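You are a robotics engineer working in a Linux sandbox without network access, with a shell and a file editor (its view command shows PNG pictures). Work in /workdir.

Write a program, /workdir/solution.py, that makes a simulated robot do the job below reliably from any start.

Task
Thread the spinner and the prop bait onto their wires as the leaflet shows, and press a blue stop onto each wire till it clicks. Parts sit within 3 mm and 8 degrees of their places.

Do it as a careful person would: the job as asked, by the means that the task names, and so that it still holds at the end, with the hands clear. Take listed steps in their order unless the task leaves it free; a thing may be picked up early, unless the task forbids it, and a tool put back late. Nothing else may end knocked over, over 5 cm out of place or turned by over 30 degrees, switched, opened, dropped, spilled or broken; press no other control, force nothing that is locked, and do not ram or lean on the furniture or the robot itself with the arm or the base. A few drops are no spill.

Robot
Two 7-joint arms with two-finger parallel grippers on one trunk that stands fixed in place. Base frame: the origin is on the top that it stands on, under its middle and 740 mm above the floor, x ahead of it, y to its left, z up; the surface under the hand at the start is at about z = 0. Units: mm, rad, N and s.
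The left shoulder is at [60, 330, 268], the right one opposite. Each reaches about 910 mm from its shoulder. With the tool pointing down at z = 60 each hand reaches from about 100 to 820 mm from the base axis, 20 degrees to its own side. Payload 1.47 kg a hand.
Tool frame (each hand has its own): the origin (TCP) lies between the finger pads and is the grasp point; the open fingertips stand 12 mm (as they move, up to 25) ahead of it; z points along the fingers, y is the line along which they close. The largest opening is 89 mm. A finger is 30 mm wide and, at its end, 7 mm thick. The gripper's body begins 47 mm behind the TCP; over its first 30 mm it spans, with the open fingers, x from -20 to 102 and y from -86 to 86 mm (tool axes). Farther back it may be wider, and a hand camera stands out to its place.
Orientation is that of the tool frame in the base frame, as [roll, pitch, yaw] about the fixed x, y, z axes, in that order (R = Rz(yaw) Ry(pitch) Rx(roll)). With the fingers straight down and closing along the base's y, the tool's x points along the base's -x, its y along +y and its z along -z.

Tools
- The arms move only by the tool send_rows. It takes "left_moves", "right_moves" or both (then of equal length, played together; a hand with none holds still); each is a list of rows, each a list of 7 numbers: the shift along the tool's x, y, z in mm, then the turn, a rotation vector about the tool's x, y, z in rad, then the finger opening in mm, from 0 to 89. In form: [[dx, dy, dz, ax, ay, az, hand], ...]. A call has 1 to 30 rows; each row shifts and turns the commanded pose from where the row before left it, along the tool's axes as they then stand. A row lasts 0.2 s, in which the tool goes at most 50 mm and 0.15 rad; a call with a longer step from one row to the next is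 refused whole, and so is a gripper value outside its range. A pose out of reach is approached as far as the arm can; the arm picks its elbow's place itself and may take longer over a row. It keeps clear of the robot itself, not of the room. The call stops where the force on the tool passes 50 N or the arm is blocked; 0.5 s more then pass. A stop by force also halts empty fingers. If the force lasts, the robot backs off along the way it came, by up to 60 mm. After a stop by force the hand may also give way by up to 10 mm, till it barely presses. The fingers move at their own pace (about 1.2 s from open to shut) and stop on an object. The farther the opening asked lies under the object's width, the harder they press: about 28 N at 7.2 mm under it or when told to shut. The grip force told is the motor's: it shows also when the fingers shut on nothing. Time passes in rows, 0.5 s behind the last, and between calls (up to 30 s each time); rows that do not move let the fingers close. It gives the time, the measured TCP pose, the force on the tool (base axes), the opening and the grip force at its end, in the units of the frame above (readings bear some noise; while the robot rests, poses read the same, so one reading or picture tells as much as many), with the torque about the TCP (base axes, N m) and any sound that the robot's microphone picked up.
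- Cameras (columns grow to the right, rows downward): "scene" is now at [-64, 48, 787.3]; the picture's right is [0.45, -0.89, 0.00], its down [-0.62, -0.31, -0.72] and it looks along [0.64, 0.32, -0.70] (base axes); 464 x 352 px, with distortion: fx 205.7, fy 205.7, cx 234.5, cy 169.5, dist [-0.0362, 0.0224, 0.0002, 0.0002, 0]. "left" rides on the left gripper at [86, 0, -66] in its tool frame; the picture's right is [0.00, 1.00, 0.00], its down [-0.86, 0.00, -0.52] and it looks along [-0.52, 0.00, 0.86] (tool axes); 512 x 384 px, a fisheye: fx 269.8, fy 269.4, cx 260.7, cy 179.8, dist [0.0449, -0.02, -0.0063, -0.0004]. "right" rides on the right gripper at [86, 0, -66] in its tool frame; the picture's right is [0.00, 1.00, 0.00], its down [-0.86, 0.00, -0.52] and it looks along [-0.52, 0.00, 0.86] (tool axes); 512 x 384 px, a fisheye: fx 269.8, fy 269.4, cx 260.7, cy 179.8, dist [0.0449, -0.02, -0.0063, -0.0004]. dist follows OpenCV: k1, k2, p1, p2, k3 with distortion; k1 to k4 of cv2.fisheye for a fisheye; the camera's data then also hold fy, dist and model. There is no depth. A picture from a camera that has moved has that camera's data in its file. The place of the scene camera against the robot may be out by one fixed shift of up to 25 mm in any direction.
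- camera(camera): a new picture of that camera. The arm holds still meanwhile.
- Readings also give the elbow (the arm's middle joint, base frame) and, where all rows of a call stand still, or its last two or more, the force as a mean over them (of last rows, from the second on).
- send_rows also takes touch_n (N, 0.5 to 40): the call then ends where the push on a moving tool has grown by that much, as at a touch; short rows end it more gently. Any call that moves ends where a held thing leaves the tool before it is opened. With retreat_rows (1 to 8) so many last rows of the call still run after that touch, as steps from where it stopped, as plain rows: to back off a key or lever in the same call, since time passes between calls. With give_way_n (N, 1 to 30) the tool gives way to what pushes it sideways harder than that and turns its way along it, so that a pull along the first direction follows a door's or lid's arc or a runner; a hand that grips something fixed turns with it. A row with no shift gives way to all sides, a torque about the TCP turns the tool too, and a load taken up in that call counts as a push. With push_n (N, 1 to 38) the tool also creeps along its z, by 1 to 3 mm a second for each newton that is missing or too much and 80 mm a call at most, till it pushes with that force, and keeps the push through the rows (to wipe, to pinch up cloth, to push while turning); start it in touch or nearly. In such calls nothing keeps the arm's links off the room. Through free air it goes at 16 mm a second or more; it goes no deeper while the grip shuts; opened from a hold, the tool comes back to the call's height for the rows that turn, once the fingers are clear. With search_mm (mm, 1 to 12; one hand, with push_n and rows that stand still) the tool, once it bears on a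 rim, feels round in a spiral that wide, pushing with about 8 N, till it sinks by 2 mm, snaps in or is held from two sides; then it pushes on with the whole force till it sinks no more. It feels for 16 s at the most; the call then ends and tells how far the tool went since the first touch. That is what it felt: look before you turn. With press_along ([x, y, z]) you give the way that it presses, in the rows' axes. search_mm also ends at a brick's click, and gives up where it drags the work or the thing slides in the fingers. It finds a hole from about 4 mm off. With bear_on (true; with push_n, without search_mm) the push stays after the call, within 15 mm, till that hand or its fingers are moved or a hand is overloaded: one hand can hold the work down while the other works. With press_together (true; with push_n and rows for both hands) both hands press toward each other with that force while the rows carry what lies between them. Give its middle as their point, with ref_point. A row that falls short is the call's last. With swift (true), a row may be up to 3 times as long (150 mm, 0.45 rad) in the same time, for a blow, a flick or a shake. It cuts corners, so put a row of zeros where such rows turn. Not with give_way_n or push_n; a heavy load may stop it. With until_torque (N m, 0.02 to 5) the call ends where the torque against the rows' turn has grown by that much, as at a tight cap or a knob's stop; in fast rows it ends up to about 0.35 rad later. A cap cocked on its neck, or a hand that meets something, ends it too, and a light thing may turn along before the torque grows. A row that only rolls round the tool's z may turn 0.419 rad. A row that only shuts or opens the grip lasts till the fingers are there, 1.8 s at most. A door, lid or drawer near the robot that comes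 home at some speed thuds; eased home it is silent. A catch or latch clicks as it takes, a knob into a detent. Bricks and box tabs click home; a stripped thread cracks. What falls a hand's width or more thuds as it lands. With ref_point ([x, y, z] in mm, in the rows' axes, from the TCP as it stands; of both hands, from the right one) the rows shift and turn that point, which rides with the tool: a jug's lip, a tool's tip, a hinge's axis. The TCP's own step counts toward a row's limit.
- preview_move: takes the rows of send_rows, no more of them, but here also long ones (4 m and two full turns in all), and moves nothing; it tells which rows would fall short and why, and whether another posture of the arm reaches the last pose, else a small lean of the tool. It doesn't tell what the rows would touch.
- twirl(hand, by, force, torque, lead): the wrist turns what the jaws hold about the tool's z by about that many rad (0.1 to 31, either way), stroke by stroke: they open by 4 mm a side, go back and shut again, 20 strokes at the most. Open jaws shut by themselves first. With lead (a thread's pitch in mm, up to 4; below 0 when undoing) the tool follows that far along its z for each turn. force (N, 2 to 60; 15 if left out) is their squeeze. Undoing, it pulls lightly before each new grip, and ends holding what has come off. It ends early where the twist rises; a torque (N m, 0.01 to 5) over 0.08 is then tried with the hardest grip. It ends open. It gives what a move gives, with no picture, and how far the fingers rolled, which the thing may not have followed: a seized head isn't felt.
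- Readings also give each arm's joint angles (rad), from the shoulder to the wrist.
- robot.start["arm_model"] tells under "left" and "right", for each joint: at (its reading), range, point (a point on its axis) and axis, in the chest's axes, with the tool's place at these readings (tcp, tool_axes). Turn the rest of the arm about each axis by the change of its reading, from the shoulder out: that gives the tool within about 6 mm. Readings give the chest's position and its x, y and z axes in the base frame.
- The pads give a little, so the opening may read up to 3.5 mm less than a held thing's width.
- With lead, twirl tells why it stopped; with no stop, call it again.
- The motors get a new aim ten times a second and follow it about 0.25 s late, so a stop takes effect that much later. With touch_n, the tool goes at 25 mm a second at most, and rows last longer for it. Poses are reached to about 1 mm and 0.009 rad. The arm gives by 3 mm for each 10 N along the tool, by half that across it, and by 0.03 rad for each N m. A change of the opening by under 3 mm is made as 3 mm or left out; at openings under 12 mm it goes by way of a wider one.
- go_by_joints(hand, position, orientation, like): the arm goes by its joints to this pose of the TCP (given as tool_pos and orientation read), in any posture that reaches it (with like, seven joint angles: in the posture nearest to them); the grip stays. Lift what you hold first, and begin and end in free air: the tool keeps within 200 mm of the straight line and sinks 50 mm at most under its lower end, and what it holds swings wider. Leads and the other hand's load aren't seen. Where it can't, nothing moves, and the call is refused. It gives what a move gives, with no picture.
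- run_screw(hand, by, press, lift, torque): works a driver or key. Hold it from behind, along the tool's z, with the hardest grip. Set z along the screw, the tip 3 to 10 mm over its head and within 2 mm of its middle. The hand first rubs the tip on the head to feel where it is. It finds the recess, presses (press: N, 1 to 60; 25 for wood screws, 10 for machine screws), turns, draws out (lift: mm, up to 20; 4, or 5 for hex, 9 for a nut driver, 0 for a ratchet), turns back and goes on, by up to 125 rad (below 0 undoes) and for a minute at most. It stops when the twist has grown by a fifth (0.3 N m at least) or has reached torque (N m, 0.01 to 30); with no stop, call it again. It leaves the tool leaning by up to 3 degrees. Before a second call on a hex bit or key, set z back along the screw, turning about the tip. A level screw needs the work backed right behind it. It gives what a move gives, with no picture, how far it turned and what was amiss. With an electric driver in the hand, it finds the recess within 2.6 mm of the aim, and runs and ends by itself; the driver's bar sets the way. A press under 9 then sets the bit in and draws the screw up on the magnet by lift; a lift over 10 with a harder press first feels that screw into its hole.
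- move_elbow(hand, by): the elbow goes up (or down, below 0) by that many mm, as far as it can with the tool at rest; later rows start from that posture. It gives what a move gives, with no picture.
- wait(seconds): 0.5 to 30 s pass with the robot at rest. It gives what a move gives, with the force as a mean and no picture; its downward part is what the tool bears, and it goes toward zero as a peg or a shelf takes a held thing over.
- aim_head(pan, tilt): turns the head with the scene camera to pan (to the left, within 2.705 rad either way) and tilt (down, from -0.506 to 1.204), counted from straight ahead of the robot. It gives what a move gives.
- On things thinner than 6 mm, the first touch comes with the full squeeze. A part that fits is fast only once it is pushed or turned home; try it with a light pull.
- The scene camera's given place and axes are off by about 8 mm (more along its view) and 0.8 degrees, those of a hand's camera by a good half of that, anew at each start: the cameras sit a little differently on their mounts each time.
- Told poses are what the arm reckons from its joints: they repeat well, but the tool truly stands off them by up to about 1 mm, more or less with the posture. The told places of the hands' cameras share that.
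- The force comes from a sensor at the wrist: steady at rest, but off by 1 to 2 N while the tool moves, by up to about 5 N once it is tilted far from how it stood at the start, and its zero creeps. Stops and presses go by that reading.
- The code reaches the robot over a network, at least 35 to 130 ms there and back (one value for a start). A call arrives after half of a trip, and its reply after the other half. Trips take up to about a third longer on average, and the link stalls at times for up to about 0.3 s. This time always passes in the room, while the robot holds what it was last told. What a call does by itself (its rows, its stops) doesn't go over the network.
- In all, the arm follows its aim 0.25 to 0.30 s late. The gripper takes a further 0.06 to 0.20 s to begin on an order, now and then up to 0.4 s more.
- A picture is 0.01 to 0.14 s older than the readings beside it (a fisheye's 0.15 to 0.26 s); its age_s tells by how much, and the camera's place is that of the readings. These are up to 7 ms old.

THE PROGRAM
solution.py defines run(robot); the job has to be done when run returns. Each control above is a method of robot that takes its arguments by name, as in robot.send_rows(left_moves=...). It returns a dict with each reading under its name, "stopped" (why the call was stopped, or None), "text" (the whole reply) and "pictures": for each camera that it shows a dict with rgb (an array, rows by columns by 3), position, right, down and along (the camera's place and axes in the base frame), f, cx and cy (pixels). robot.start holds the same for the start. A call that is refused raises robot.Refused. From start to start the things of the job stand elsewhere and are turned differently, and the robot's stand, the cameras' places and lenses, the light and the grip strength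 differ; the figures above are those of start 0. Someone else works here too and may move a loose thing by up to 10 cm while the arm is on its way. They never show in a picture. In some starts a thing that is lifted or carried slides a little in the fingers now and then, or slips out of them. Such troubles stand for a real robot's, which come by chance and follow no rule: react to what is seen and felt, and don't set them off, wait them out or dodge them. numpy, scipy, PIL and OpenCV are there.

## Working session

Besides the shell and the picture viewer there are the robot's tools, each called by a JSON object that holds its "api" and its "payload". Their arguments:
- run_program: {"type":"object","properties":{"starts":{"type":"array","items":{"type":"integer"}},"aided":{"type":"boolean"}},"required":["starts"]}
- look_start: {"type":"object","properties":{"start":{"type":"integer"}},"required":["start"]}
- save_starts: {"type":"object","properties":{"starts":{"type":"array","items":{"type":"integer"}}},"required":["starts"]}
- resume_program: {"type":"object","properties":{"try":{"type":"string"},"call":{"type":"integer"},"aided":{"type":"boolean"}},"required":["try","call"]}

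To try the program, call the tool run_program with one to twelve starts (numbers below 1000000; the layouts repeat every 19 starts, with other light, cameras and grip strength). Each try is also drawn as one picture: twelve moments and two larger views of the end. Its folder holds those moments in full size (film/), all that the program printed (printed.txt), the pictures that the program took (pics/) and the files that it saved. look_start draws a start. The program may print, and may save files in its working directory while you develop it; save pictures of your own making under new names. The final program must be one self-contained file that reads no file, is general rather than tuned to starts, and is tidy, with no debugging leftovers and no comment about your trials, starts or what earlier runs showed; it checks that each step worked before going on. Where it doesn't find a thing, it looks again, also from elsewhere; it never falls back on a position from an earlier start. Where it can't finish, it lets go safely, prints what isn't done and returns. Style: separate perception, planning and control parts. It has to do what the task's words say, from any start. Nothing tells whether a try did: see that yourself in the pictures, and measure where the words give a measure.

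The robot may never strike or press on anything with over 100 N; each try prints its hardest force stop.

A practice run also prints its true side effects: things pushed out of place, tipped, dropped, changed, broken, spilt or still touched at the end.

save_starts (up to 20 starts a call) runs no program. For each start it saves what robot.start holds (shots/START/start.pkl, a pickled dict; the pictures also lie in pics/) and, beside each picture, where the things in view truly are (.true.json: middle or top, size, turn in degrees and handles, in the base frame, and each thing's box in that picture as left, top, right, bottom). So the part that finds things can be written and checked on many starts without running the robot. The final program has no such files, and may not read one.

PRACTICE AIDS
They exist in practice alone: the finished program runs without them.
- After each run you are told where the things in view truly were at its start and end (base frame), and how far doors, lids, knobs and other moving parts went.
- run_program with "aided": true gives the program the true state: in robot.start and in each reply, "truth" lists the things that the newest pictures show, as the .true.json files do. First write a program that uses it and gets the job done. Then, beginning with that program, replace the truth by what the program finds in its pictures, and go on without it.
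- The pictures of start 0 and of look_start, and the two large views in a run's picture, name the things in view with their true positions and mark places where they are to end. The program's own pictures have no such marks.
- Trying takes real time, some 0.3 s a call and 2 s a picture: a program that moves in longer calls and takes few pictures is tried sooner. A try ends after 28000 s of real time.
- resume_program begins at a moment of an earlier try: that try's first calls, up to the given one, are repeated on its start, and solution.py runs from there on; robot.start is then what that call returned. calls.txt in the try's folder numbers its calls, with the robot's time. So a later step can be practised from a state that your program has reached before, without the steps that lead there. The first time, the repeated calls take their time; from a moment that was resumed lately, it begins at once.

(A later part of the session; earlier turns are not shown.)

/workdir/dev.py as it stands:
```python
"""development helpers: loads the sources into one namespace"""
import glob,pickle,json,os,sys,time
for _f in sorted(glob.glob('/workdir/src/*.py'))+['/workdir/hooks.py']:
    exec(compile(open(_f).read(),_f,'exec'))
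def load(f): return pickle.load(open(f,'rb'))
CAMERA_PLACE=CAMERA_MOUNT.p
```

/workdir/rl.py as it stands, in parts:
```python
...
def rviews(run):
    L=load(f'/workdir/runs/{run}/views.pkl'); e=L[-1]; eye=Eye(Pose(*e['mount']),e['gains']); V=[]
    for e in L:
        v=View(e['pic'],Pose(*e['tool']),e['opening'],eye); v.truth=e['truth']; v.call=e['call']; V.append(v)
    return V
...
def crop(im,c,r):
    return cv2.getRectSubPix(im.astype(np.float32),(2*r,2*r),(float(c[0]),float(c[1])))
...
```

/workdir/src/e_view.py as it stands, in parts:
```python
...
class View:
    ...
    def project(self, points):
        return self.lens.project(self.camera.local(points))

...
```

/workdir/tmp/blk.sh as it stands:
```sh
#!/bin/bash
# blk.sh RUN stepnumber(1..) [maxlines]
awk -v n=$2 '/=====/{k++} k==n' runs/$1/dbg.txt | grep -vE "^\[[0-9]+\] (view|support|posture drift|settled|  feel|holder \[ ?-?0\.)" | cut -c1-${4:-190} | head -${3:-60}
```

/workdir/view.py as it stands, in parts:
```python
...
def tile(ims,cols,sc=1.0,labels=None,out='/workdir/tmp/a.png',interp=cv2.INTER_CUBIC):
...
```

```bash
cd /workdir && cat src/g_plan.py src/p_arm.py src/l_space.py src/k_kinematics.py; cat hooks.py
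```

```text
def flat_pose(place, yaw):
    return Pose(np.array([place[0], place[1], 0.0]), turn(UP * yaw))


def rim_boxes(half_length, half_width, inner, outer):
    """Four boxes that frame a rectangle, from so far outside its edge to so far."""
    a, b = half_length, half_width
    return [(-a, a, b + inner, b + outer), (-a, a, -b - outer, -b - inner),
            (a + inner, a + outer, -b, b), (-a - outer, -a - inner, -b, b)]


class Plan:
    """The bench seen from straight above, put together from views, on a square grid."""

    def __init__(self, views, centre, half_size, cell):
        self.views, self.cell = views, cell
        ticks = np.arange(-half_size, half_size + cell / 2, cell)
        self.places = np.stack(np.meshgrid(ticks + centre[0], ticks + centre[1]), -1)

    def layer(self, image_of, z):
        """The mean, over the views that show it, of some map of theirs at the level z."""
        points = np.dstack([self.places, np.full(self.places.shape[:2], z)])
        total, weight = 0.0, 1e-3
        for view in self.views:
            pixels = view.project(points)
            steepness = unit(view.camera.p - points)[..., 2]
            share = (sample(view.clear, pixels) > 0.9) * ramp(steepness, 0.45, 0.9)
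            total, weight = total + share * sample(image_of(view).astype(np.float32), pixels), weight + share
        return (total / weight).astype(np.float32)

    def _stencil(self, terms, yaw):
        reach = max(math.hypot(max(abs(box[0]), abs(box[1])), max(abs(box[2]), abs(box[3])))
                    for _, boxes in terms for box in boxes)
        ticks = np.arange(-math.ceil(reach / self.cell), math.ceil(reach / self.cell) + 1) * self.cell
        x, y = np.moveaxis(np.stack(np.meshgrid(ticks, ticks), -1) @ turn(UP * yaw)[:2, :2], -1, 0)
        stencil = np.zeros(x.shape, np.float32)
        for weight, boxes in terms:
            inside = np.any([(x >= a) & (x < b) & (y >= c) & (y < d) for a, b, c, d in boxes], 0)
            stencil += weight * inside / inside.sum()
        return stencil

    def placements(self, pattern, yaws, count=1, apart=0.0):
        """The best places of a pattern as (score, pose). It lists layers, each with weighted sets of boxes."""
        best, best_yaw = np.full(self.places.shape[:2], -np.inf), np.zeros(self.places.shape[:2])
        for yaw in yaws:
            score = sum(cv2.filter2D(layer, -1, self._stencil(terms, yaw), borderType=cv2.BORDER_CONSTANT)
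                        for layer, terms in pattern)
            best_yaw[score > best] = yaw
            best = np.maximum(best, score)
        found = []
        for _ in range(count):
            cell = np.unravel_index(np.argmax(best), best.shape)
            pose = flat_pose(self.places[cell], best_yaw[cell])
            found.append((float(best[cell]), pose))
            local = np.abs((self.places - pose.p[:2]) @ pose.R[:2, :2])
            best[(local < apart).all(-1)] = -np.inf
        return found


# ======================================================================================
# Control
# ======================================================================================

class Slipped(Exception):
    """The part has left the fingers."""


class Unfinished(Exception):
    """A step that cannot be done."""


def reading_pose(reading, hand):
    return Pose(np.array(reading[hand + "_tool_pos"], float),
                Rotation.from_euler("xyz", reading[hand + "_orientation"]).as_matrix())


class Arm:
    """One arm with its gripper and camera. It keeps track of the commanded pose, on which all rows build."""

    def __init__(self, robot, hand):
        self.robot, self.hand, self.reading = robot, hand, robot.start
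        chest = Pose(np.array(self.reading["chest position"]), np.array(self.reading["chest axes"]).T)
        self.kinematics = Kinematics(self.reading["arm_model"][hand], chest)
        self.eye = Eye()
        self.aim = self.pose
        self.asked_opening = min(89.0, self.opening)
        self.held_width = None
        self.clicked = False

    @property
    def pose(self):
        return reading_pose(self.reading, self.hand)

    @property
    def joints(self):
        return np.array(self.reading[self.hand + "_joint angles"])

    @property
    def force(self):
        return np.array(self.reading[self.hand + "_force"])

    @property
    def opening(self):
        return float(self.reading[self.hand + "_opening"])

    def _note(self, reading):
        self.reading = reading
        self.clicked |= any(word in str(reading.get("heard")) for word in ("click", "snap"))
        DBG('heard', reading["heard"]) if reading.get("heard") else 0
        if self.held_width and (self.opening < min(self.held_width - 4.5, 7.0) or "left the tool" in str(reading["stopped"])):
            DBG('SLIPPED', self.opening, self.pose.p, reading["stopped"])
            self.held_width, self.aim = None, self.pose
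            raise Slipped("the part slipped out of the fingers")

    def move(self, *goals, step=45.0, opening=None, rest=0, **guard):
        """Goes through the goals along straight lines, then rests for so many rows. True if it got there."""
        if opening is not None:
            self.asked_opening = float(np.clip(opening, 0, 89))
        rows, last = [], self.aim
        for start, goal in zip((self.aim,) + goals, goals):
            distance, angle = start.gap(goal)
            count = max(1, math.ceil(distance / step), math.ceil(angle / 0.13))
            for pose in (start.toward(goal, (i + 1) / count) for i in range(count)):
                change, last = last.inverse() @ pose, pose
                rows.append([float(x) for x in (*change.p, *rotvec_of(change.R), self.asked_opening)])
        rows += [[0.0] * 6 + [self.asked_opening]] * rest
        for first in range(0, len(rows), 30):
            self._note(self.robot.send_rows(**{self.hand + "_moves": rows[first:first + 30]}, **guard))
            if self.reading["stopped"] or "would meet" in self.reading["text"]:
                DBG('STOPPED', self.reading["stopped"]) if not guard else 0
                self.aim = self.pose
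                return False
        distance, angle = self.pose.gap(last)
        self.aim = Pose(self.pose.p, last.R) if "give_way_n" in guard else last
        DBG('short', round(distance, 1), round(angle, 2)) if (distance > 3 or angle > 0.04) else 0
        return distance < (7 if "give_way_n" in guard else 3) and angle < 0.04

    def shift(self, by, **how):
        return self.move(self.aim.shifted(by), **how)

    def place(self, goal, step=10.0):
        """Moves, and then makes up for what the fingertips fall short."""
        self.move(goal, step=step, rest=2)
        for _ in range(2):
            pose = self.pose
            miss = goal.apply(PAD_POINT) - pose.apply(PAD_POINT)
            if (norm(miss) < 0.55 and goal.gap(pose)[1] < 0.012) or norm(miss) > 6:
                break
            self.move(goal @ pose.inverse() @ self.aim, rest=2)
        return self.pose.gap(goal)[0] < 2

    def grip(self, opening):
        self.held_width = None
        self.move(self.aim, opening=opening)

    def hold(self, least, most):
        """Shuts the fingers. True if they stop on something of such a width; from then on its loss is noticed."""
        self.grip(0)
        if least < self.opening < most:
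            self.held_width = self.opening
        return self.held_width is not None

    def swing(self, goal, posture):
        """Goes by the joints. True if it got there."""
        try:
            self._note(self.robot.go_by_joints(
                hand=self.hand, position=[float(x) for x in goal.p], like=[float(x) for x in posture],
                orientation=roll_pitch_yaw(goal.R)))
        except self.robot.Refused:
            DBG('refused', goal.p, posture, self.joints)
            return False
        distance, angle = self.pose.gap(goal)
        self.aim = self.pose if self.reading["stopped"] else goal
        DBG('swing off', distance, angle, posture, self.joints) if distance > 4 or np.abs(posture - self.joints).max() > 0.4 else 0
        return distance < 8 and angle < 0.06

    def look(self):
        """A view from where the arm rests."""
        picture = self.robot.camera(camera=self.hand)["pictures"][self.hand]
        view = View(picture, self.pose, self.opening, self.eye)
        DBG_VIEW(view)
        return view


def segment_distance(points, a, b):
    """Distances (n, m) of m points from n segments."""
    ab = (b - a)[:, None]
    ap = points[None] - a[:, None]
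    along = np.clip((ap * ab).sum(-1) / np.maximum((ab * ab).sum(-1), 1e-9), 0, 1)
    return np.linalg.norm(ap - along[..., None] * ab, axis=-1)


class Space:
    """What stands on the bench, as points on its surfaces, and the room that is left for the arm."""

    PALM_MARGIN = 4.0

    def __init__(self, kinematics, points):
        self.kinematics = kinematics
        self.points = points
        self.tree = cKDTree(points)
        self.coarse = self._thinned(points, 5.0)
        self.tall = self._thinned(points[points[:, 2] > 45], 12.0)

    @staticmethod
    def _thinned(points, cell):
        points = points[np.argsort(-points[:, 2])]
        return points[np.unique(np.floor(points / cell), axis=0, return_index=True)[1]]

    def finger_room(self, tool, opening):
        near = self.points[self.tree.query_ball_point(tool.apply([0, 0, -10]), 45 + opening / 2 + 20)]
        if not len(near):
            return 20.0
        return float(min(20.0, box_distance(tool.local(near), finger_boxes(opening)).min()))

    def palm_room(self, tool, opening):
        boxes = np.concatenate([PALM_BOXES, finger_boxes(opening)[[3, 7]]])
        room = tool.apply(box_corners(boxes).reshape(-1, 3))[:, 2].min()
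        local = tool.local(self.coarse)
        near = local[(np.abs(local - [25, 0, -110]) < [110, 110, 105]).all(1)]
        if len(near):
            room = min(room, box_distance(near, boxes).min())
        return float(min(20.0, room - self.PALM_MARGIN))

    def hand_room(self, tool, opening):
        return min(self.finger_room(tool, opening), self.palm_room(tool, opening))

    def load_room(self, points):
        return float(min(20.0, points[:, 2].min(), self.tree.query(points, distance_upper_bound=20)[0].min()))

    def arm_room(self, q):
        """For each posture, how far the links from the shoulder to the flange stay from everything."""
        points, axes, p, R = self.kinematics.chain(q)
        shoulder, elbow, wrist = points[:, 1], points[:, 3], points[:, 5]
        back, side = axes[:, 4], axes[:, 5]
        forearm, fork = wrist + 320 * back, wrist + 160 * back
        bow, housing = wrist + 70 * back + 52 * side, wrist + 54 * side
        head, flange = p - 250 * R[:, :, 2], p - 195 * R[:, :, 2]
        links = [(shoulder, elbow, 75), (elbow, forearm, 62), (forearm, fork, 48), (fork, wrist, 43), (fork, bow, 43),
                 (bow, housing, 43), (wrist - 16 * side, housing, 45), (wrist, head, 46), (wrist, flange, 42),
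                 (head, flange, 43)]
        room = np.full(len(p), np.inf)
        for a, b, radius in links:
            room = np.minimum(room, np.minimum(a[:, 2], b[:, 2]) - radius - 20)
            if len(self.tall) and min(a[:, 2].min(), b[:, 2].min()) < self.tall[:, 2].max() + radius + 40:
                room = np.minimum(room, segment_distance(self.tall, a, b).min(1) - radius)
        return np.minimum(room, 40.0)


# ======================================================================================
# Planning
# ======================================================================================

class Kinematics:
    """One arm's chain, worked on many postures at once."""

    def __init__(self, model, chest):
        self.at = np.array(model["at"])
        self.low, self.high = np.array(model["range"]).T
        self.points = chest.apply(model["point"])
        self.axes = unit(np.array(model["axis"]) @ chest.R.T)
        axes = Rotation.from_matrix(np.array(model["tool_axes"]).T).as_matrix()
        self.tool = chest @ Pose(np.array(model["tcp"]), axes)
        self.shoulder = self.points[0]
        self._skew = np.array([np.cross(np.eye(3), a) for a in self.axes])

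    def chain(self, q):
        """Joint points (n, 7, 3), joint axes (n, 7, 3), tool places (n, 3) and tool axes (n, 3, 3)."""
        change = np.atleast_2d(q) - self.at
        R, t = np.tile(np.eye(3), (len(change), 1, 1)), np.zeros((len(change), 3))
        points, axes = [], []
        for i, K in enumerate(self._skew):
            points.append(R @ self.points[i] + t)
            axes.append(R @ self.axes[i])
            a = change[:, i, None, None]
            R = R @ (np.eye(3) + np.sin(a) * K + (1 - np.cos(a)) * (K @ K))
            t = points[-1] - R @ self.points[i]
        return np.stack(points, 1), np.stack(axes, 1), R @ self.tool.p + t, R @ self.tool.R

    def pose(self, q):
        _, _, p, R = self.chain(q)
        return Pose(p[0], R[0])

    def may_reach(self, tool, spare=0.0):
        """A quick test that rules out poses for which the arm is too short."""
        return norm(tool.p - 247 * tool.R[:, 2] - self.shoulder) < 722 + spare

    def jacobian(self, points, axes, p):
        return np.concatenate([np.cross(axes, p[:, None] - points) / 300, axes], 2).transpose(0, 2, 1)

    def solve(self, p, R, q, rounds=40, margin=0.06):
        """Postures near q for the tool poses (p, R), and which of them get there."""
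        q = np.array(np.atleast_2d(q), float)
        p, R = np.broadcast_to(p, (len(q), 3)), np.broadcast_to(R, (len(q), 3, 3))
        done = np.zeros(len(q), bool)
        for _ in range(rounds):
            live = np.flatnonzero(~done)
            if not len(live):
                break
            points, axes, tool_p, tool_R = self.chain(q[live])
            error = np.hstack([(p[live] - tool_p) / 300, rotvec_of(R[live] @ tool_R.transpose(0, 2, 1))])
            size = np.linalg.norm(error, axis=1)
            done[live] = size < 1e-3
            J = self.jacobian(points, axes, tool_p)
            damping = (1e-4 + 0.05 * size * size)[:, None, None] * np.eye(6)
            step = (J.transpose(0, 2, 1) @ np.linalg.solve(J @ J.transpose(0, 2, 1) + damping, error[..., None]))[..., 0]
            step *= np.minimum(1, 0.5 / np.maximum(np.abs(step).max(1), 1e-9))[:, None]
            q[live] = np.clip(q[live] + step, self.low + margin, self.high - margin)
        return q, done

    def dexterity(self, q):
        """The Jacobian's least singular value: near 0 the arm cannot move some way."""
        points, axes, p, _ = self.chain(q)
        return np.linalg.svd(self.jacobian(points, axes, p), compute_uv=False)[:, -1]

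    def seeds(self, place):
        """Postures to start a search from: the elbow up and swung to either side, the wrist in its several ways."""
        azimuth = azimuth_of(place - self.shoulder)
        wrists = ((0, 0.5, 0), (0, -0.6, 0), (1.5, 0.8, -1.5), (-1.5, 0.8, 1.5),
                  (0, 0.8, 2.5), (0, 0.8, -2.5), (1.5, 0.8, 1.5), (-1.5, 0.8, -1.5))
        return np.array([(swing - azimuth, 0.3, -swing, 2.0, *wrist)
                         for swing in (-1.0, -0.5, 0.0, 0.5, 1.0) for wrist in wrists])
"""development hooks: DBG lines in the sources are stripped from the final file"""
np.set_printoptions(precision=1,suppress=True,linewidth=220)
CALLS=[]; LOG=[]; VIEWS=[]; STATE={}
def DBG(*a):
    LOG.append(' '.join(str(x) for x in a))
    if STATE.get('file'): STATE['file'].write(f"[{STATE.get('calls',0)}] "+LOG[-1]+'\n'); STATE['file'].flush()
    elif STATE.get('echo'): print(LOG[-1])
def DBG_VIEW(v):
    VIEWS.append(dict(pic=v.picture,tool=(v.tool.p,v.tool.R),opening=v.opening,mount=(v.eye.mount.p,v.eye.mount.R),gains=v.eye.gains,truth=STATE.get('truth'),call=STATE.get('calls')))
    DBG('view',len(VIEWS)-1)
def DBG_SCENE(job):
    s=job.scene; m=CAMERA_MOUNT.inverse()@job.arm.eye.mount
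    DBG('mount',m.p,rotvec_of(m.R)*1000,'holder',s.holder.pose.p,round(math.degrees(s.holder.yaw),1),'boards',len(s.boards),s.other_board is not None,s.leaflet is not None)
    DBG([(p.kind.name,p.middle.round().tolist(),round(p.axis[2].item(),1)) for p in s.loose])
def DBG_GRASP(job,part,g):
    if g is None: DBG('no grasp',part.middle,part.axis); return
    DBG('grasp',part.middle,'az',round(math.degrees(azimuth_of(facing(g.tool)))),'lean',round(math.degrees(math.asin(g.tool.R[2,0]))),'Lt',round(math.degrees(angle_between(g.held.R[:,2],-UP))),'pad',g.pad,'z',round(g.held.local(g.pad)[2]),'' if g.threads else 'SHIFT','op',g.opening,g.posture)
def DBG_TRUTH(job,kind,held,wire): pass
class Spy:
    def __init__(s,r): s._r=r; s.start=r.start; s.Refused=r.Refused
    def __getattr__(s,n):
        f=getattr(s._r,n)
        def g(**k):
            try: r=f(**k)
            except s.Refused as e: DBG('REFUSED',n,e); raise
            STATE['calls']=STATE.get('calls',0)+1
            CALLS.append((n,k,{a:b for a,b in r.items() if a not in('pictures','truth','arm_model')}))
            if n=='camera': STATE['truth']=r.get('truth')
            return r
        return g
def dev_run(robot,main):
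    STATE['file']=open('dbg.txt','w'); t=time.time(); DBG(os.getcwd())
    if os.path.exists('/workdir/tmp/INJECT'): with_drops(float(open('/workdir/tmp/INJECT').read()))
    try: main(Spy(robot))
    finally:
        DBG('real time',round(time.time()-t)); pickle.dump(VIEWS,open('views.pkl','wb')); pickle.dump(CALLS,open('calls.pkl','wb'))
def DBG_SLIDE(kind,slides,score):
    i=score.argmax(); far=np.abs(slides-slides[i])>1.6; STATE['slide']=(slides,score)
    DBG('in hand',round(slides[i],1),'score',round(score[i]),'next',round(score[far].max()))
def with_drops(chance):
    """practice: lets parts fall on purpose, and goes on after a step that fails"""
    import traceback,random
    take,do_step=Job.take,Job.do_step; rng=random.Random(); plan={}
    def take2(self,part,grasp):
        ok=take(self,part,grasp)
        if ok and plan.pop('due',False): plan['in']=rng.choice([0,1,1,1,2,2,2,3,3,4,5,6,7,8])
        return ok
    def wrapped(f):
        def g(self,*a,**k):
            if self.held_width and 'in' in plan:
                plan['in']-=1
                if plan['in']<0:
                    del plan['in']; DBG('INJECT',self.pose.p); w=self.held_width
                    self._note(self.robot.send_rows(left_moves=[[0.]*6+[w+10.]])); self._note(self.robot.send_rows(left_moves=[[0.]*7]))
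            return f(self,*a,**k)
        return g
    def do2(self,kind,wire):
        plan.clear(); plan['due']=rng.random()<(0.9 if kind.winged else chance)
        try: do_step(self,kind,wire)
        except Exception as e:
            DBG('FAILED STEP',kind.name,repr(e) if isinstance(e,Unfinished) else traceback.format_exc()); plan.clear(); self.wind_up()
    Job.take,Job.do_step,Arm.move,Arm.swing=take2,do2,wrapped(Arm.move),wrapped(Arm.swing)
```

```bash
cd /workdir && cat rl.py view.py; grep -n "" runs/022_start7/dbg.txt | sed -n '/===== skirt/,/===== white/p' | cut -c1-220 | head -80; grep -n "" runs/021_start7/dbg.txt | sed -n '/===== skirt/,/===== white/p' | cut -c1-220 | head -60
```

```text
"""replays: views of a run"""
exec(open('/workdir/view.py').read())
np.set_printoptions(precision=2,suppress=True,linewidth=200)
def rviews(run):
    L=load(f'/workdir/runs/{run}/views.pkl'); e=L[-1]; eye=Eye(Pose(*e['mount']),e['gains']); V=[]
    for e in L:
        v=View(e['pic'],Pose(*e['tool']),e['opening'],eye); v.truth=e['truth']; v.call=e['call']; V.append(v)
    return V
def kin(s):
    d=load(f'/workdir/shots/{s%19}/start.pkl'); return Kinematics(d['arm_model']['left'],Pose(np.array(d['chest position']),np.array(d['chest axes']).T))
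def crop(im,c,r):
    return cv2.getRectSubPix(im.astype(np.float32),(2*r,2*r),(float(c[0]),float(c[1])))
def rscene(run,V=None):
    V=V or rviews(run); f=f'/workdir/runs/{run}/scene.pkl'
    sc=find_scene(V[:8],[]); sc.loose=find_parts([k for k,w in STEPS],V[:8],sc); sc.mark_out(); return sc
exec(open('/workdir/dev.py').read())
def tile(ims,cols,sc=1.0,labels=None,out='/workdir/tmp/a.png',interp=cv2.INTER_CUBIC):
    ims=[np.dstack([i]*3) if i.ndim==2 else i for i in ims]
    ims=[cv2.resize(np.ascontiguousarray(np.clip(i,0,255).astype(np.uint8)),None,fx=sc,fy=sc,interpolation=interp) if sc!=1 else np.clip(i,0,255).astype(np.uint8) for i in ims]
    h=max(i.shape[0] for i in ims);w=max(i.shape[1] for i in ims); rows=(len(ims)+cols-1)//cols
    M=np.zeros((rows*h,cols*w,3),np.uint8)
    for k,i in enumerate(ims):
        M[k//cols*h:k//cols*h+i.shape[0],k%cols*w:k%cols*w+i.shape[1]]=i
        if labels: cv2.putText(M,str(labels[k]),(k%cols*w+3,k//cols*h+13),0,0.42,(255,255,0),1)
    cv2.imwrite(out,M[...,::-1])
72:[103] ===== skirt spinner 167.1
73:[103] no grasp [887.6 527.8  13.3] [0.8 0.6 0. ]
74:[109] view 24
75:[113] view 25
76:[117] view 26
77:[121] view 27
78:[121] again skirt [887.2 527.3  13.3] [0.8 0.6 0.2] 1.27 [0.89] 4
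79:[121] settled skirt above -2.6
80:[121] grasp [887.2 527.3  15.9] az 7 lean 48 Lt 122 pad [-4.   0.  16.9] z 19 SHIFT op 48.84400025727547 [-0.3  0.9  0.2  1.   0.   0.4 -0.2]
81:[126] view 28
82:[128] view 29
83:[128] posture drift [0.01, -0.0, -0.01, -0.01, 0.04, 0.01, -0.04] [40.]
84:[128] again skirt [887.  527.3  13.3] [0.8 0.6 0.2] 1.28 [0.91] 6
85:[128] settled skirt above -2.4
86:[132] closed 16.4 [-0.3 -0.4  0.5]
87:[134] view 30
88:[134] in hand 1.6 score 52 next 40
89:[143] set down [521.2 525.3  12.5] [ 0.9  0.5 -0. ]
90:[145] no grasp [521.2 525.3  12.5] [ 0.9  0.5 -0. ]
91:[151] view 31
92:[156] view 32
93:[160] view 33
94:[170] view 34
95:[174] view 35
96:[180] view 36
97:[180] again skirt [519.5 523.5   9.1] [ 1.   0.1 -0.2] 1.3 [0.89] 6
98:[180] settled skirt above -1.1
99:[180] grasp [519.5 523.5  10.2] az 8 lean -9 Lt 90 pad [-4.   0.  21.9] z 36  op 28.4 [-0.2  0.3 -0.2  1.5  0.   1.5 -0.3]
100:[186] view 37
101:[188] view 38
102:[188] posture drift [-0.01, -0.0, 0.01, -0.0, -0.0, -0.0, 0.0] [40.]
103:[188] again skirt [519.2 523.5   9.5] [ 1.   0.1 -0.1] 1.29 [0.89] 8
104:[188] settled skirt above -1.1
105:[194] MISSED 8.0
106:[196] no grasp [519.2 523.5  10.6] [ 1.   0.1 -0.1]
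107:[204] view 39
108:[213] view 40
109:[218] view 41
110:[228] view 42
111:[232] view 43
112:[237] view 44
113:[237] again skirt [508.2 522.5  -0.7] [-0.1 -0.  -1. ] 0.52 [0.78] 6
114:[237] again skirt [519.4 523.8   9.3] [ 1.   0.1 -0.2] 1.29 [0.89] 6
115:[237] settled skirt above -1.1
116:[237] grasp [519.4 523.8  10.4] az 8 lean -9 Lt 90 pad [-9.4  0.  22.2] z 36  op 28.4 [-0.2  0.3 -0.2  1.5  0.   1.5 -0.3]
117:[243] view 45
118:[245] view 46
119:[245] posture drift [-0.03, -0.01, 0.03, 0.01, -0.02, -0.01, 0.01] [40.]
120:[245] again skirt [519.2 523.8   9.6] [ 1.   0.1 -0.1] 1.28 [0.9] 8
121:[245] settled skirt above -1.1
122:[251] MISSED 9.1
123:[253] no grasp [519.2 523.8  10.6] [ 1.   0.1 -0.1]
124:[260] view 47
125:[265] view 48
126:[269] view 49
127:[279] view 50
128:[283] view 51
129:[289] view 52
130:[289] again skirt [519.5 524.8   9.4] [ 1.   0.1 -0.2] 1.29 [0.89] 6
131:[289] settled skirt above -0.9
132:[289] grasp [519.5 524.8  10.3] az 7 lean -9 Lt 90 pad [-4.   0.  21.7] z 36  op 28.4 [-0.2  0.3 -0.2  1.5  0.   1.5 -0.3]
133:[295] view 53
134:[297] view 54
135:[297] posture drift [-0.01, 0.0, 0.01, -0.0, -0.01, 0.0, 0.01] [40.]
136:[297] again skirt [519.4 524.8   9.6] [ 1.   0.1 -0.1] 1.29 [0.89] 8
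137:[297] settled skirt above -0.9
138:[303] MISSED 6.6
139:[305] no grasp [519.4 524.8  10.5] [ 1.   0.1 -0.1]
140:[312] view 55
141:[317] view 56
142:[321] view 57
143:[331] view 58
144:[335] view 59
145:[341] view 60
146:[341] again skirt [519.  524.4   8.9] [ 1.   0.1 -0.2] 1.29 [0.88] 6
147:[341] settled skirt above -1.4
148:[341] grasp [519.  524.4  10.3] az 7 lean -9 Lt 90 pad [-4.   0.  21.8] z 36  op 28.4 [-0.2  0.3 -0.2  1.5  0.   1.5 -0.3]
149:[347] view 61
150:[349] view 62
151:[349] posture drift [-0.01, 0.0, 0.01, -0.0, -0.01, 0.0, 0.0] [40.]
52:[61] ===== skirt spinner 109.4
53:[61] no grasp [887.8 527.6  13.3] [0.8 0.6 0. ]
54:[67] view 18
55:[67] again skirt [887.9 527.4   6.3] [ 0.8  0.6 -0. ] 1.26 [0.88] 1
56:[67] settled skirt above -6.0
57:[67] no grasp [887.9 527.4  12.3] [ 0.8  0.6 -0. ]
58:[68] real time 176
```

```bash
cd /workdir && cat > tmp/t50.py <<'E'
exec(open('/workdir/rl.py').read())
V=rviews('022_start7')
ims=[];lab=[]
for i in (31,32,33,34,35,36,37,38,30):
    v=V[i]
    t=[t for t in v.truth or [] if 'skirt' in t['name']]
    print(i,v.call,[(x['name'],x['centre'],x.get('yaw'),x.get('tilt'),x.get('size')) for x in t])
    c=v.project(np.array(t[0]['centre'] if t else [519,523,10.]))
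    ims.append(crop(v.picture['rgb'],c,70)); lab.append(i)
tile(ims,3,2.5,lab)
E
python3 tmp/t50.py
```

```text
31 151 [('lure skirt', [517.0, 523.0, 9.0], 97.0, 99, [26.0, 23.0, 42.0])]
32 156 [('lure skirt', [517.0, 523.0, 9.0], 97.0, 99, [26.0, 23.0, 42.0])]
33 160 [('lure skirt', [517.0, 523.0, 9.0], 97.0, 99, [26.0, 23.0, 42.0])]
34 170 [('lure skirt', [517.0, 523.0, 9.0], 97.0, 99, [26.0, 23.0, 42.0])]
35 174 [('lure skirt', [517.0, 523.0, 9.0], 97.0, 99, [26.0, 23.0, 42.0])]
36 180 [('lure skirt', [517.0, 523.0, 9.0], 97.0, 99, [26.0, 23.0, 42.0])]
37 186 [('lure skirt', [517.0, 523.0, 9.0], 97.0, 99, [26.0, 23.0, 42.0])]
38 188 [('lure skirt', [517.0, 523.0, 9.0], 97.0, 99, [26.0, 23.0, 42.0])]
30 134 [('lure skirt', [886.0, 525.0, 50.0], 104.0, 89, [26.0, 23.0, 42.0])]
```

View /workdir/tmp/a.png

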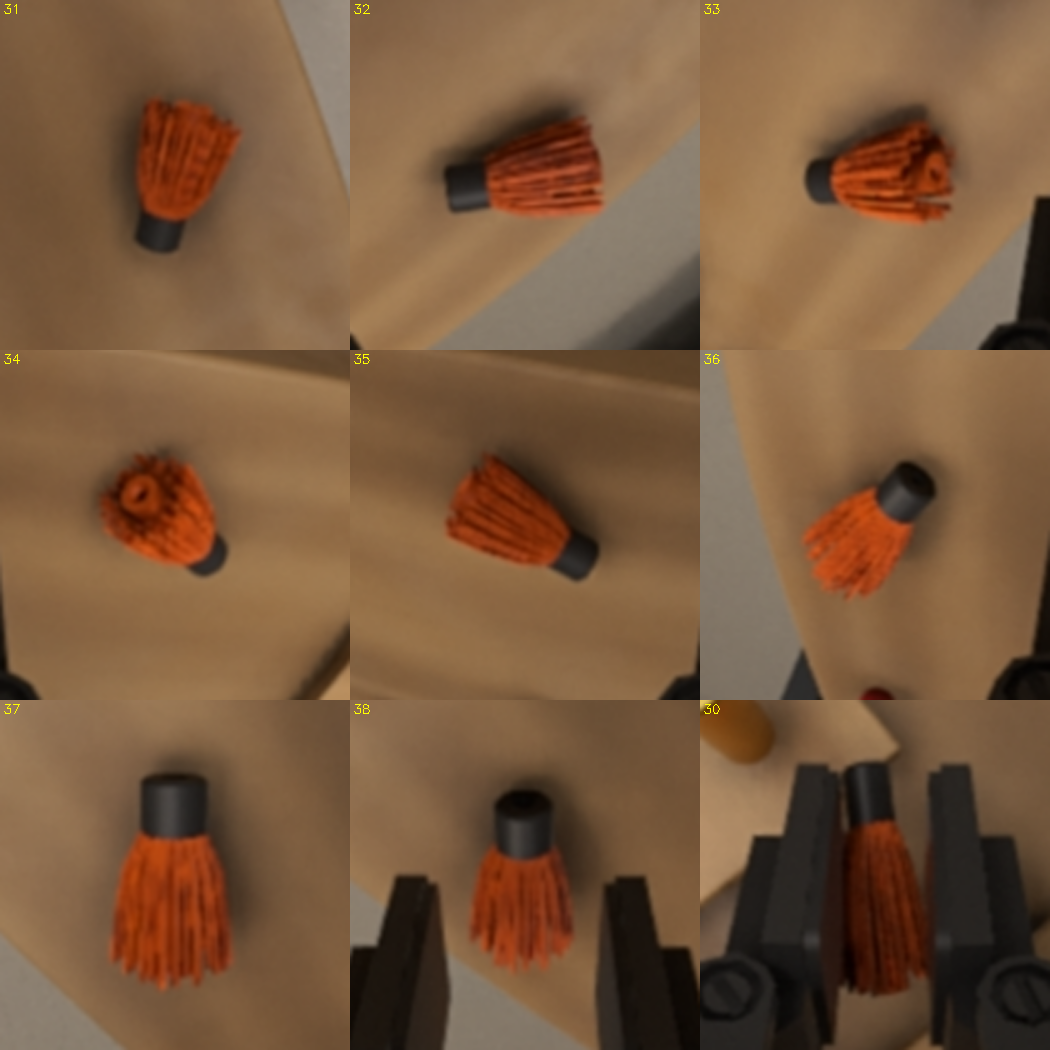

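```bash
cd /workdir && bash tmp/blk.sh 021_start0 skirt 30 200; python3 tmp/calls.py 022_start7 189 196 | cut -c1-260; python3 tmp/calls.py 022_start7 129 134 | cut -c1-260; cat tmp/calls.py
```

```text
189 send_rows (1, array([ 7. ,  0.1, -0.4]), 28.4)  t 304.1 [548.7 527.3  67.5] [-0.3  0.5 -0.1  1.9  0.   0.9 -0.3] op 28.0 0.1  
190 send_rows (4, array([ 1.5,  0. , 11.5]), 28.4)  t 305.6 [549.  527.6  56.1] [-0.3  0.5 -0.1  1.9  0.   0.9 -0.3] op 28.0 0.0  
191 send_rows (3, array([-0.5,  0.1,  0.2]), 28.4)  t 306.8 [547.9 527.   56.1] [-0.3  0.5 -0.1  1.9  0.   0.9 -0.3] op 28.0 0.0  
192 send_rows (3, array([ 0.6, -0.4,  0. ]), 28.4)  t 308.0 [548.9 527.6  56. ] [-0.3  0.5 -0.1  1.9  0.   0.9 -0.3] op 28.0 0.1  
193 send_rows (7, array([ 3.6, -0.1, 26.9]), 28.4) {'touch_n': 4} t 310.1 [549.  527.7  28.7] [-0.3  0.6 -0.1  1.9  0.   0.8 -0.3] op 28.0 0.0  
194 send_rows (1, array([0., 0., 0.]), 0.0)  t 311.5 [549.1 527.7  28.9] [-0.3  0.6 -0.1  1.9  0.   0.8 -0.3] op 8.0 27.8  
195 send_rows (1, array([0., 0., 0.]), 28.4)  t 312.7 [549.  527.6  28.8] [-0.3  0.6 -0.1  1.9  0.   0.8 -0.3] op 28.0 0.1  
196 send_rows (4, array([ -5.1,   0.4, -38.7]), 28.4)  t 314.1 [548.  527.5  67.7] [-0.3  0.5 -0.1  1.9  0.   0.9 -0.3] op 28.0 0.1  
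129 send_rows (1, array([-0.2, -0.1, -0.1]), 48.9)  t 209.9 [878.  521.9  68.2] [-0.3  1.2  0.2  1.1  0.   0.1 -0.3] op 48.3 0.0  
130 send_rows (4, array([-8.5,  0. ,  7.6]), 48.9)  t 211.4 [877.5 522.2  56.7] [-0.3  1.2  0.2  1.   0.   0.1 -0.3] op 48.3 0.1  
131 send_rows (7, array([-19.8,   0. ,  17.8]), 48.9) {'touch_n': 4} t 213.4 [877.3 522.4  30.6] [-0.3  1.3  0.2  1.   0.   0.  -0.3] op 48.3 0.0  
132 send_rows (1, array([0., 0., 0.]), 0.0)  t 215.0 [877.3 521.8  30.5] [-0.3  1.3  0.2  1.   0.   0.  -0.3] op 16.4 28.0  
133 send_rows (7, array([ 28.3,   0. , -25.5]), 0.0)  t 217.0 [877.4 522.2  68.5] [-0.3  1.2  0.2  1.1  0.   0.1 -0.3] op 16.4 27.9  
134 camera   t None 0 0 op None None  
import pickle,sys,numpy as np
np.set_printoptions(precision=1,suppress=True,linewidth=200)
C=pickle.load(open(f'/workdir/runs/{sys.argv[1]}/calls.pkl','rb'))
for i in range(int(sys.argv[2])-1,int(sys.argv[3])):
    n,k,r=C[i]
    a={x:y for x,y in k.items() if x not in('left_moves','hand','camera','orientation')}
    if 'like' in a: a={x:np.array(y) for x,y in a.items()}
    m=k.get('left_moves')
    print(i+1,n,(len(m),np.array(m)[:,:3].sum(0),round(m[-1][6],1)) if m else '',a or '','t',r.get('time'),np.array(r.get('left_tool_pos',0)),np.array(r.get('left_joint angles',0)),'op',r.get('left_opening'),r.get('left_grip_force'),(r.get('stopped') or '')[:60], r.get('heard') or '')
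    if len(sys.argv)>4: print('   ',r['text'][:int(sys.argv[4])].replace('\n',' | '))
```

```bash
cd /workdir && cat tmp/blk.sh; for r in 021_start0 021_start1 021_start4 022_start8 022_start17; do echo $r; sed -n '/===== skirt/,/===== white/p' runs/$r/dbg.txt | cut -c1-170 | grep -v "again\|drift" | head -24; done
```

```text
#!/bin/bash
# blk.sh RUN stepnumber(1..) [maxlines]
awk -v n=$2 '/=====/{k++} k==n' runs/$1/dbg.txt | grep -vE "^\[[0-9]+\] (view|support|posture drift|settled|  feel|holder \[ ?-?0\.)" | cut -c1-${4:-190} | head -${3:-60}
021_start0
[77] ===== skirt spinner 136.5
[77] grasp [578.8 341.2  21. ] az 1 lean 46 Lt 46 pad [-7.5  0.  17.4] z 36  op 28.4 [-0.  -0.3  0.   2.6 -0.   0.   0. ]
[84] view 20
[86] view 21
[86] settled skirt above 3.3
[89] closed 14.8 [ 0.2 -0.1  0.5]
[91] view 22
[91] in hand -0.4 score 175 next 110
[91] thread plan -27 105 40.0 [-0.  -0.3 -0.1  2.4  1.   0.4 -1.4]
[96] view 23
[98] view 24
[98] in hand -0.0 score 348 next 242
[98] support 261
[98] holder [-0.2  0.7  0. ] -0.0
[103]   stopped at 159.1 [-0.5 -0.6 -0.1]
[104] enter True [ -0.4   0.5 -13.3] [ 0.3 -0.8 -0.1]
[107]   feel 2.2
[108]   stopped at 47.0 [ 0.1 -0.9 -0.1]
[110] seated -0.2 [ 0.  -0.5  0.6]
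[114] view 25
[116] view 26
[116] support 273
[116] holder [ 0.2 -0.1  0. ] -0.2
[116] on wire skirt -134
021_start1
[70] ===== skirt spinner 128.0
[70] grasp [556.7 478.5  21. ] az 17 lean 46 Lt 46 pad [-7.5  0.  17.4] z 36  op 28.4 [-0.4 -0.3  0.1  2.6  0.2  0.  -0.1]
[71] short 4.5 0.02
[75] view 20
[77] view 21
[77] settled skirt above 3.6
[81] closed 14.7 [-0.6 -0.7  0.5]
[83] view 22
[83] in hand -0.2 score 193 next 99
[83] thread plan 23 -30 40.0 [ 0.2 -0.6 -0.1  2.7 -1.   0.5  1.3]
[89] view 23
[91] view 24
[91] in hand -0.0 score 393 next 214
[91] support 269
[91] holder [-0.5 -0.2  0. ] -0.1
[94] enter True [  0.7   0.2 -13.5] [-0.1 -0.2 -0.2]
[97]   feel 2.9
[99] seated 0.2 [0.3 0.  0.4]
[103] view 25
[105] view 26
[105] support 268
[105] holder [0.3 0.2 0. ] 0.1
[105] on wire skirt 37
[105] ===== white bead prop bait 187.1
021_start4
[62] ===== skirt spinner 109.8
[62] grasp [772.3 363.4  21. ] az 48 lean 46 Lt 46 pad [-7.5  0.  17.4] z 36  op 28.4 [ 0.   0.5  0.1  1.5 -1.   0.9  1.5]
[67] view 18
[69] view 19
[69] settled skirt above 2.8
[74] closed 14.8 [-0.5  0.1  0.8]
[76] view 20
[76] in hand -0.2 score 200 next 116
[76] thread plan -16 60 40.0 [-0.1 -0.3 -0.   2.5  1.   0.3 -1.3]
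[83] view 21
[85] view 22
[85] in hand -0.0 score 422 next 225
[85] support 275
[85] holder [0.2 0.4 0. ] -0.0
[90] enter True [ -0.2   0.  -14.3] [-0.3  0.2  0.1]
[93]   feel 2.5
[95] seated 0.4 [-0.2  0.2  0.9]
[99] view 23
[101] view 24
[101] support 274
[101] holder [ 0.  -0.2  0. ] 0.0
[101] on wire skirt -123
[101] ===== white bead prop bait 171.8
022_start8
[210] ===== skirt spinner 332.4
[210] grasp [549.3 542.   21. ] az 53 lean 46 Lt 46 pad [-7.5  0.  17.4] z 36  op 28.4 [-0.4 -0.2  0.1  2.3 -1.   0.5  1.4]
[215] view 56
[217] view 57
[217] settled skirt above 3.1
[221] closed 15.1 [0.  0.6 0.5]
[223] view 58
[223] in hand 0.2 score 213 next 129
[223] thread plan -22 60 40.0 [-0.1 -0.1 -0.5  2.2 -2.1 -0.7  1.5]
[224] INJECT [544.4 534.1 270.4]
[225] heard thud
[226] SLIPPED 0.0 [544.7 534.1 269.9] None
[232] view 59
[236] view 60
[240] view 61
[240] settled skirt above -1.6
[240] look for skirt [(array([644.3, 279.2,  10.1]), array([ 0.8, -0.5, -0.2]))]
[240] no grasp [644.3 279.2  10.1] [ 0.8 -0.5 -0.2]
[247] view 62
[256] view 63
[262] view 64
[273] view 65
[277] view 66
[284] view 67
022_start17
[107] ===== skirt spinner 165.3
[107] grasp [818.9 548.4  21. ] az 16 lean 46 Lt 46 pad [-7.5  0.  17.4] z 36  op 28.4 [-0.3  0.6  0.1  1.4 -0.1  0.3  0.1]
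[113] view 26
[115] view 27
[115] settled skirt above 3.9
[121] closed 16.0 [ 0.3 -0.5 -0. ]
[123] view 28
[123] in hand -0.0 score 216 next 122
[123] thread plan -30 -90 40.0 [-0.2 -0.3 -0.1  2.4  1.   0.7 -1.6]
[131] view 29
[133] view 30
[133] in hand 0.2 score 438 next 263
[133] support 269
[133] holder [0.4 0.7 0. ] -0.0
[133] INJECT [483.5 317.5 245.5]
[134] heard thud
[135] SLIPPED 0.0 [483.6 317.6 245.5] None
[142] view 31
[151] view 32
[155] view 33
[155] settled skirt above -0.5
[155] look for skirt [(array([399.3, 179.2,  23. ]), array([-0.5, -0.9, -0.1]))]
[155] no grasp [399.3 179.2  23. ] [-0.5 -0.9 -0.1]
[159] view 34
```

```bash
cd /workdir && cat > tmp/t51.py <<'E'
exec(open('/workdir/rl.py').read())
ims=[];lab=[]
for run,idx in (('021_start0',(21,22,23,25)),('021_start1',(21,22,24,26))):
    V=rviews(run)
    for i in idx:
        v=V[i]
        t=[t for t in v.truth or [] if 'skirt' in t['name']]
        print(i,v.call,v.opening,[(x['name'],x['centre'],x.get('yaw'),x.get('tilt'),x.get('size')) for x in t])
        c=v.project(np.array(t[0]['centre'])) if t else (260,230)
        ims.append(crop(v.picture['rgb'],c,60)); lab.append(i)
tile(ims,4,2.5,lab)
E
python3 tmp/t51.py; sed -n '/===== skirt/,/===== white/p' runs/022_start8/dbg.txt | cut -c1-170 | grep -v "again\|drift\|view" | tail -n +12 | head -30;  sed -n '/===== skirt/,/===== white/p' runs/022_start17/dbg.txt | cut -c1-170 | grep -v "again\|drift\|view" | tail -n +12 | head -30
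```

```text
21 86 28.7 [('lure skirt', [578.0, 341.0, 21.0], -118.0, 0, [26.0, 23.0, 42.0])]
22 91 14.8 [('lure skirt', [578.0, 341.0, 56.0], -118.0, 0, [26.0, 23.0, 42.0])]
23 96 14.8 [('lure skirt', [566.0, 334.0, 213.0], -147.0, 0, [26.0, 23.0, 42.0])]
25 114 28.4 [('lure skirt', [678.0, 333.0, 61.0], -147.0, 0, [26.0, 23.0, 42.0])]
21 77 28.8 [('lure skirt', [557.0, 478.0, 21.0], 67.0, 0, [26.0, 23.0, 42.0])]
22 83 14.7 [('lure skirt', [558.0, 479.0, 56.0], 66.0, 0, [26.0, 23.0, 42.0])]
24 91 14.7 [('lure skirt', [525.0, 244.0, 213.0], 73.0, 0, [26.0, 23.0, 42.0])]
26 105 28.3 [('lure skirt', [570.0, 319.0, 61.0], 74.0, 0, [26.0, 23.0, 42.0])]
[240] no grasp [644.3 279.2  10.1] [ 0.8 -0.5 -0.2]
[284] settled skirt above -1.5
[284] grasp [645.1 277.8  10.3] az -149 lean 0 Lt 99 pad [-4.   0.  15.9] z 20 SHIFT op 59.776677947603545 [-0.1  0.4  0.2  1.4 -0.1  1.3 -2.5]
[294] settled skirt above -1.6
[298] closed 30.7 [-0.1 -0.4  0.4]
[300] in hand 2.6 score 149 next 95
[307] set down [546.9 513.   13.3] [0.9 0.5 0. ]
[309] no grasp [546.9 513.   13.3] [0.9 0.5 0. ]
[345] settled skirt above -3.8
[345] grasp [542.6 496.8  23.3] az 9 lean 42 Lt 46 pad [-7.5  0.  17.4] z 36  op 28.4 [-0.5 -0.2  0.1  2.4  1.   0.4 -1. ]
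[354] look for skirt []
[367] settled skirt above 3.1
[367] look for skirt [(array([589.6, 476.7,  21. ]), array([ 0., -0.,  1.]))]
[367] grasp [589.6 476.7  21. ] az 15 lean 46 Lt 46 pad [-7.5  0.  17.4] z 36  op 28.4 [-1.4 -0.4  1.2  2.4  1.2  0.2 -0.9]
[375] settled skirt above 2.5
[380] closed 16.3 [-0.1  0.2 -0.3]
[382] in hand 0.2 score 211 next 122
[382] thread plan -14 105 40.0 [-0.2 -0.5  0.   2.7  1.   0.4 -1.2]
[389] in hand 5.0 score 345 next 265
[389] support 257
[389] holder [0.1 0.5 0. ] 0.1
[392]   stopped at 164.0 [ 0.6 -1.   1. ]
[393]   stopped at 163.9 [ 0.8 -0.9  1.3]
[393] enter False [0.4 0.2 1.9] [ 0.8 -0.9  1.3]
[394] thread plan -14 105 40.0 [-0.2 -0.5  0.   2.7  1.   0.4 -1.2]
[398] in hand -0.2 score 355 next 273
[398] support 265
[398] holder [0.3 0.1 0. ] 0.1
[401]   stopped at 164.2 [ 0.6 -1.3  1. ]
[402]   stopped at 164.2 [ 0.8 -1.   1.2]
[135] SLIPPED 0.0 [483.6 317.6 245.5] None
[155] settled skirt above -0.5
[155] look for skirt [(array([399.3, 179.2,  23. ]), array([-0.5, -0.9, -0.1]))]
[155] no grasp [399.3 179.2  23. ] [-0.5 -0.9 -0.1]
[192] settled skirt above -1.1
[192] grasp [400.8 178.4  22.5] az -110 lean 2 Lt 100 pad [-8.5  0.  18.5] z 36  op 28.4 [ 0.1 -0.4  0.3  2.3  0.2  1.2 -1.6]
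[202] settled skirt above -1.3
[207] MISSED 8.7
[209] no grasp [400.  178.9  22.5] [-0.5 -0.9 -0.1]
[242] settled skirt above -1.0
[242] grasp [399.7 179.   22.1] az -117 lean 0 Lt 100 pad [-9.2  0.  19.1] z 36  op 28.4 [ 0.6 -0.4 -0.1  2.3 -0.   1.2 -1.5]
[252] settled skirt above -1.2
[256] MISSED 8.7
[258] no grasp [399.7 179.1  22.4] [-0.5 -0.9 -0.1]
[289] settled skirt above -1.5
[289] grasp [400.6 178.3  22.7] az -121 lean 3 Lt 100 pad [-8.1  0.  18.1] z 36  op 28.4 [ 0.5 -0.4 -0.   2.3  0.1  1.2 -1.7]
[299] settled skirt above -1.4
[303] MISSED 8.7
[305] no grasp [400.6 178.5  22.7] [-0.5 -0.8 -0.1]
[337] settled skirt above -1.3
[337] grasp [401.2 177.9  22.3] az -121 lean 1 Lt 100 pad [-8.8  0.  18.7] z 36  op 28.4 [ 0.5 -0.4  0.   2.3  0.   1.2 -1.7]
[347] settled skirt above -1.7
[352] MISSED 8.7
[354] no grasp [401.3 177.9  22.8] [-0.5 -0.8 -0.1]
[397] settled skirt above -1.0
[397] grasp [401.6 177.4  22.3] az -122 lean 1 Lt 100 pad [-8.8  0.  18.8] z 36  op 28.4 [ 0.5 -0.4  0.   2.3  0.   1.2 -1.7]
[407] settled skirt above -1.4
[412] MISSED 8.7
[414] no grasp [401.8 177.4  22.8] [-0.5 -0.8 -0.1]
[446] settled skirt above -1.6
```

View /workdir/tmp/a.png

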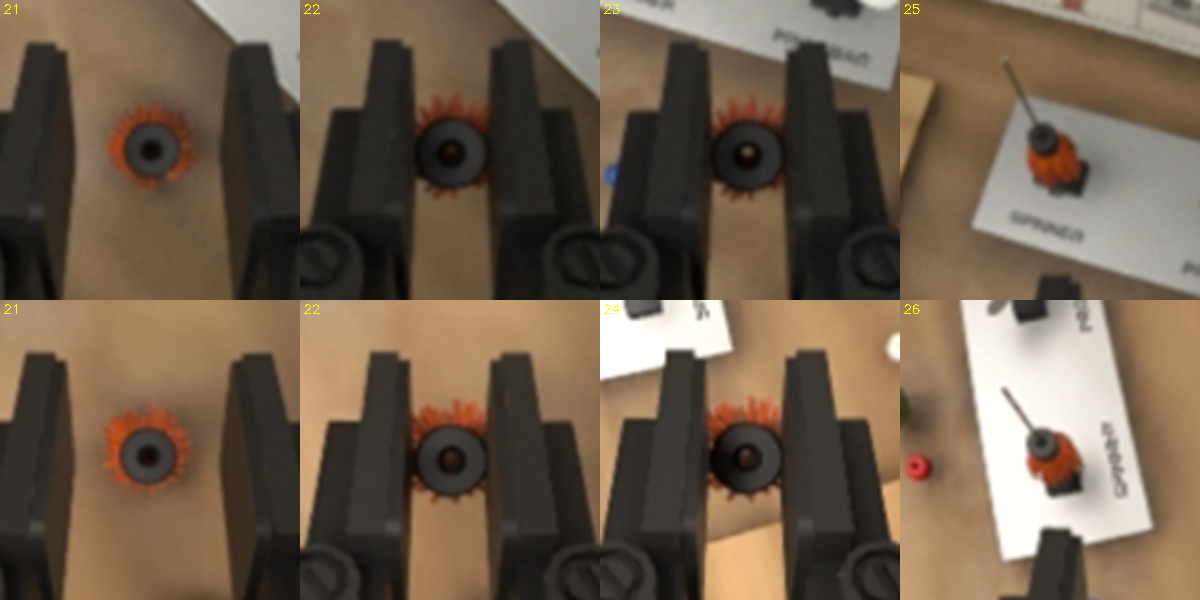

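```bash
cd /workdir && sed -n '/===== skirt/,/===== white/p' runs/022_start8/dbg.txt | cut -c1-170 | grep -v "again\|drift" | sed -n '/closed 16.3/,$p' | head -70
```

```text
[380] closed 16.3 [-0.1  0.2 -0.3]
[382] view 84
[382] in hand 0.2 score 211 next 122
[382] thread plan -14 105 40.0 [-0.2 -0.5  0.   2.7  1.   0.4 -1.2]
[387] view 85
[389] view 86
[389] in hand 5.0 score 345 next 265
[389] support 257
[389] holder [0.1 0.5 0. ] 0.1
[392]   stopped at 164.0 [ 0.6 -1.   1. ]
[393]   stopped at 163.9 [ 0.8 -0.9  1.3]
[393] enter False [0.4 0.2 1.9] [ 0.8 -0.9  1.3]
[394] thread plan -14 105 40.0 [-0.2 -0.5  0.   2.7  1.   0.4 -1.2]
[396] view 87
[398] view 88
[398] in hand -0.2 score 355 next 273
[398] support 265
[398] holder [0.3 0.1 0. ] 0.1
[401]   stopped at 164.2 [ 0.6 -1.3  1. ]
[402]   stopped at 164.2 [ 0.8 -1.   1.2]
[402] enter False [-0.3 -0.1  2.2] [ 0.8 -1.   1.2]
[406] enter True [  2.   -1.  -14.4] [ 0.4 -1.2 -0.1]
[409]   feel 3.2
[410]   stopped at 140.8 [ 0.  -0.8 -0.3]
[411]   stopped at 129.5 [ 0.5 -1.2  0.6]
[415] seated 2.6 [ 0.5 -1.   0.5]
[419] view 89
[421] view 90
[421] support 244
[421] holder [-0.5 -0.2  0. ] 0.1
[421] on wire skirt -135
[421] shows 146 0.85 1.36
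[421] ===== white bead prop bait 652.1
```

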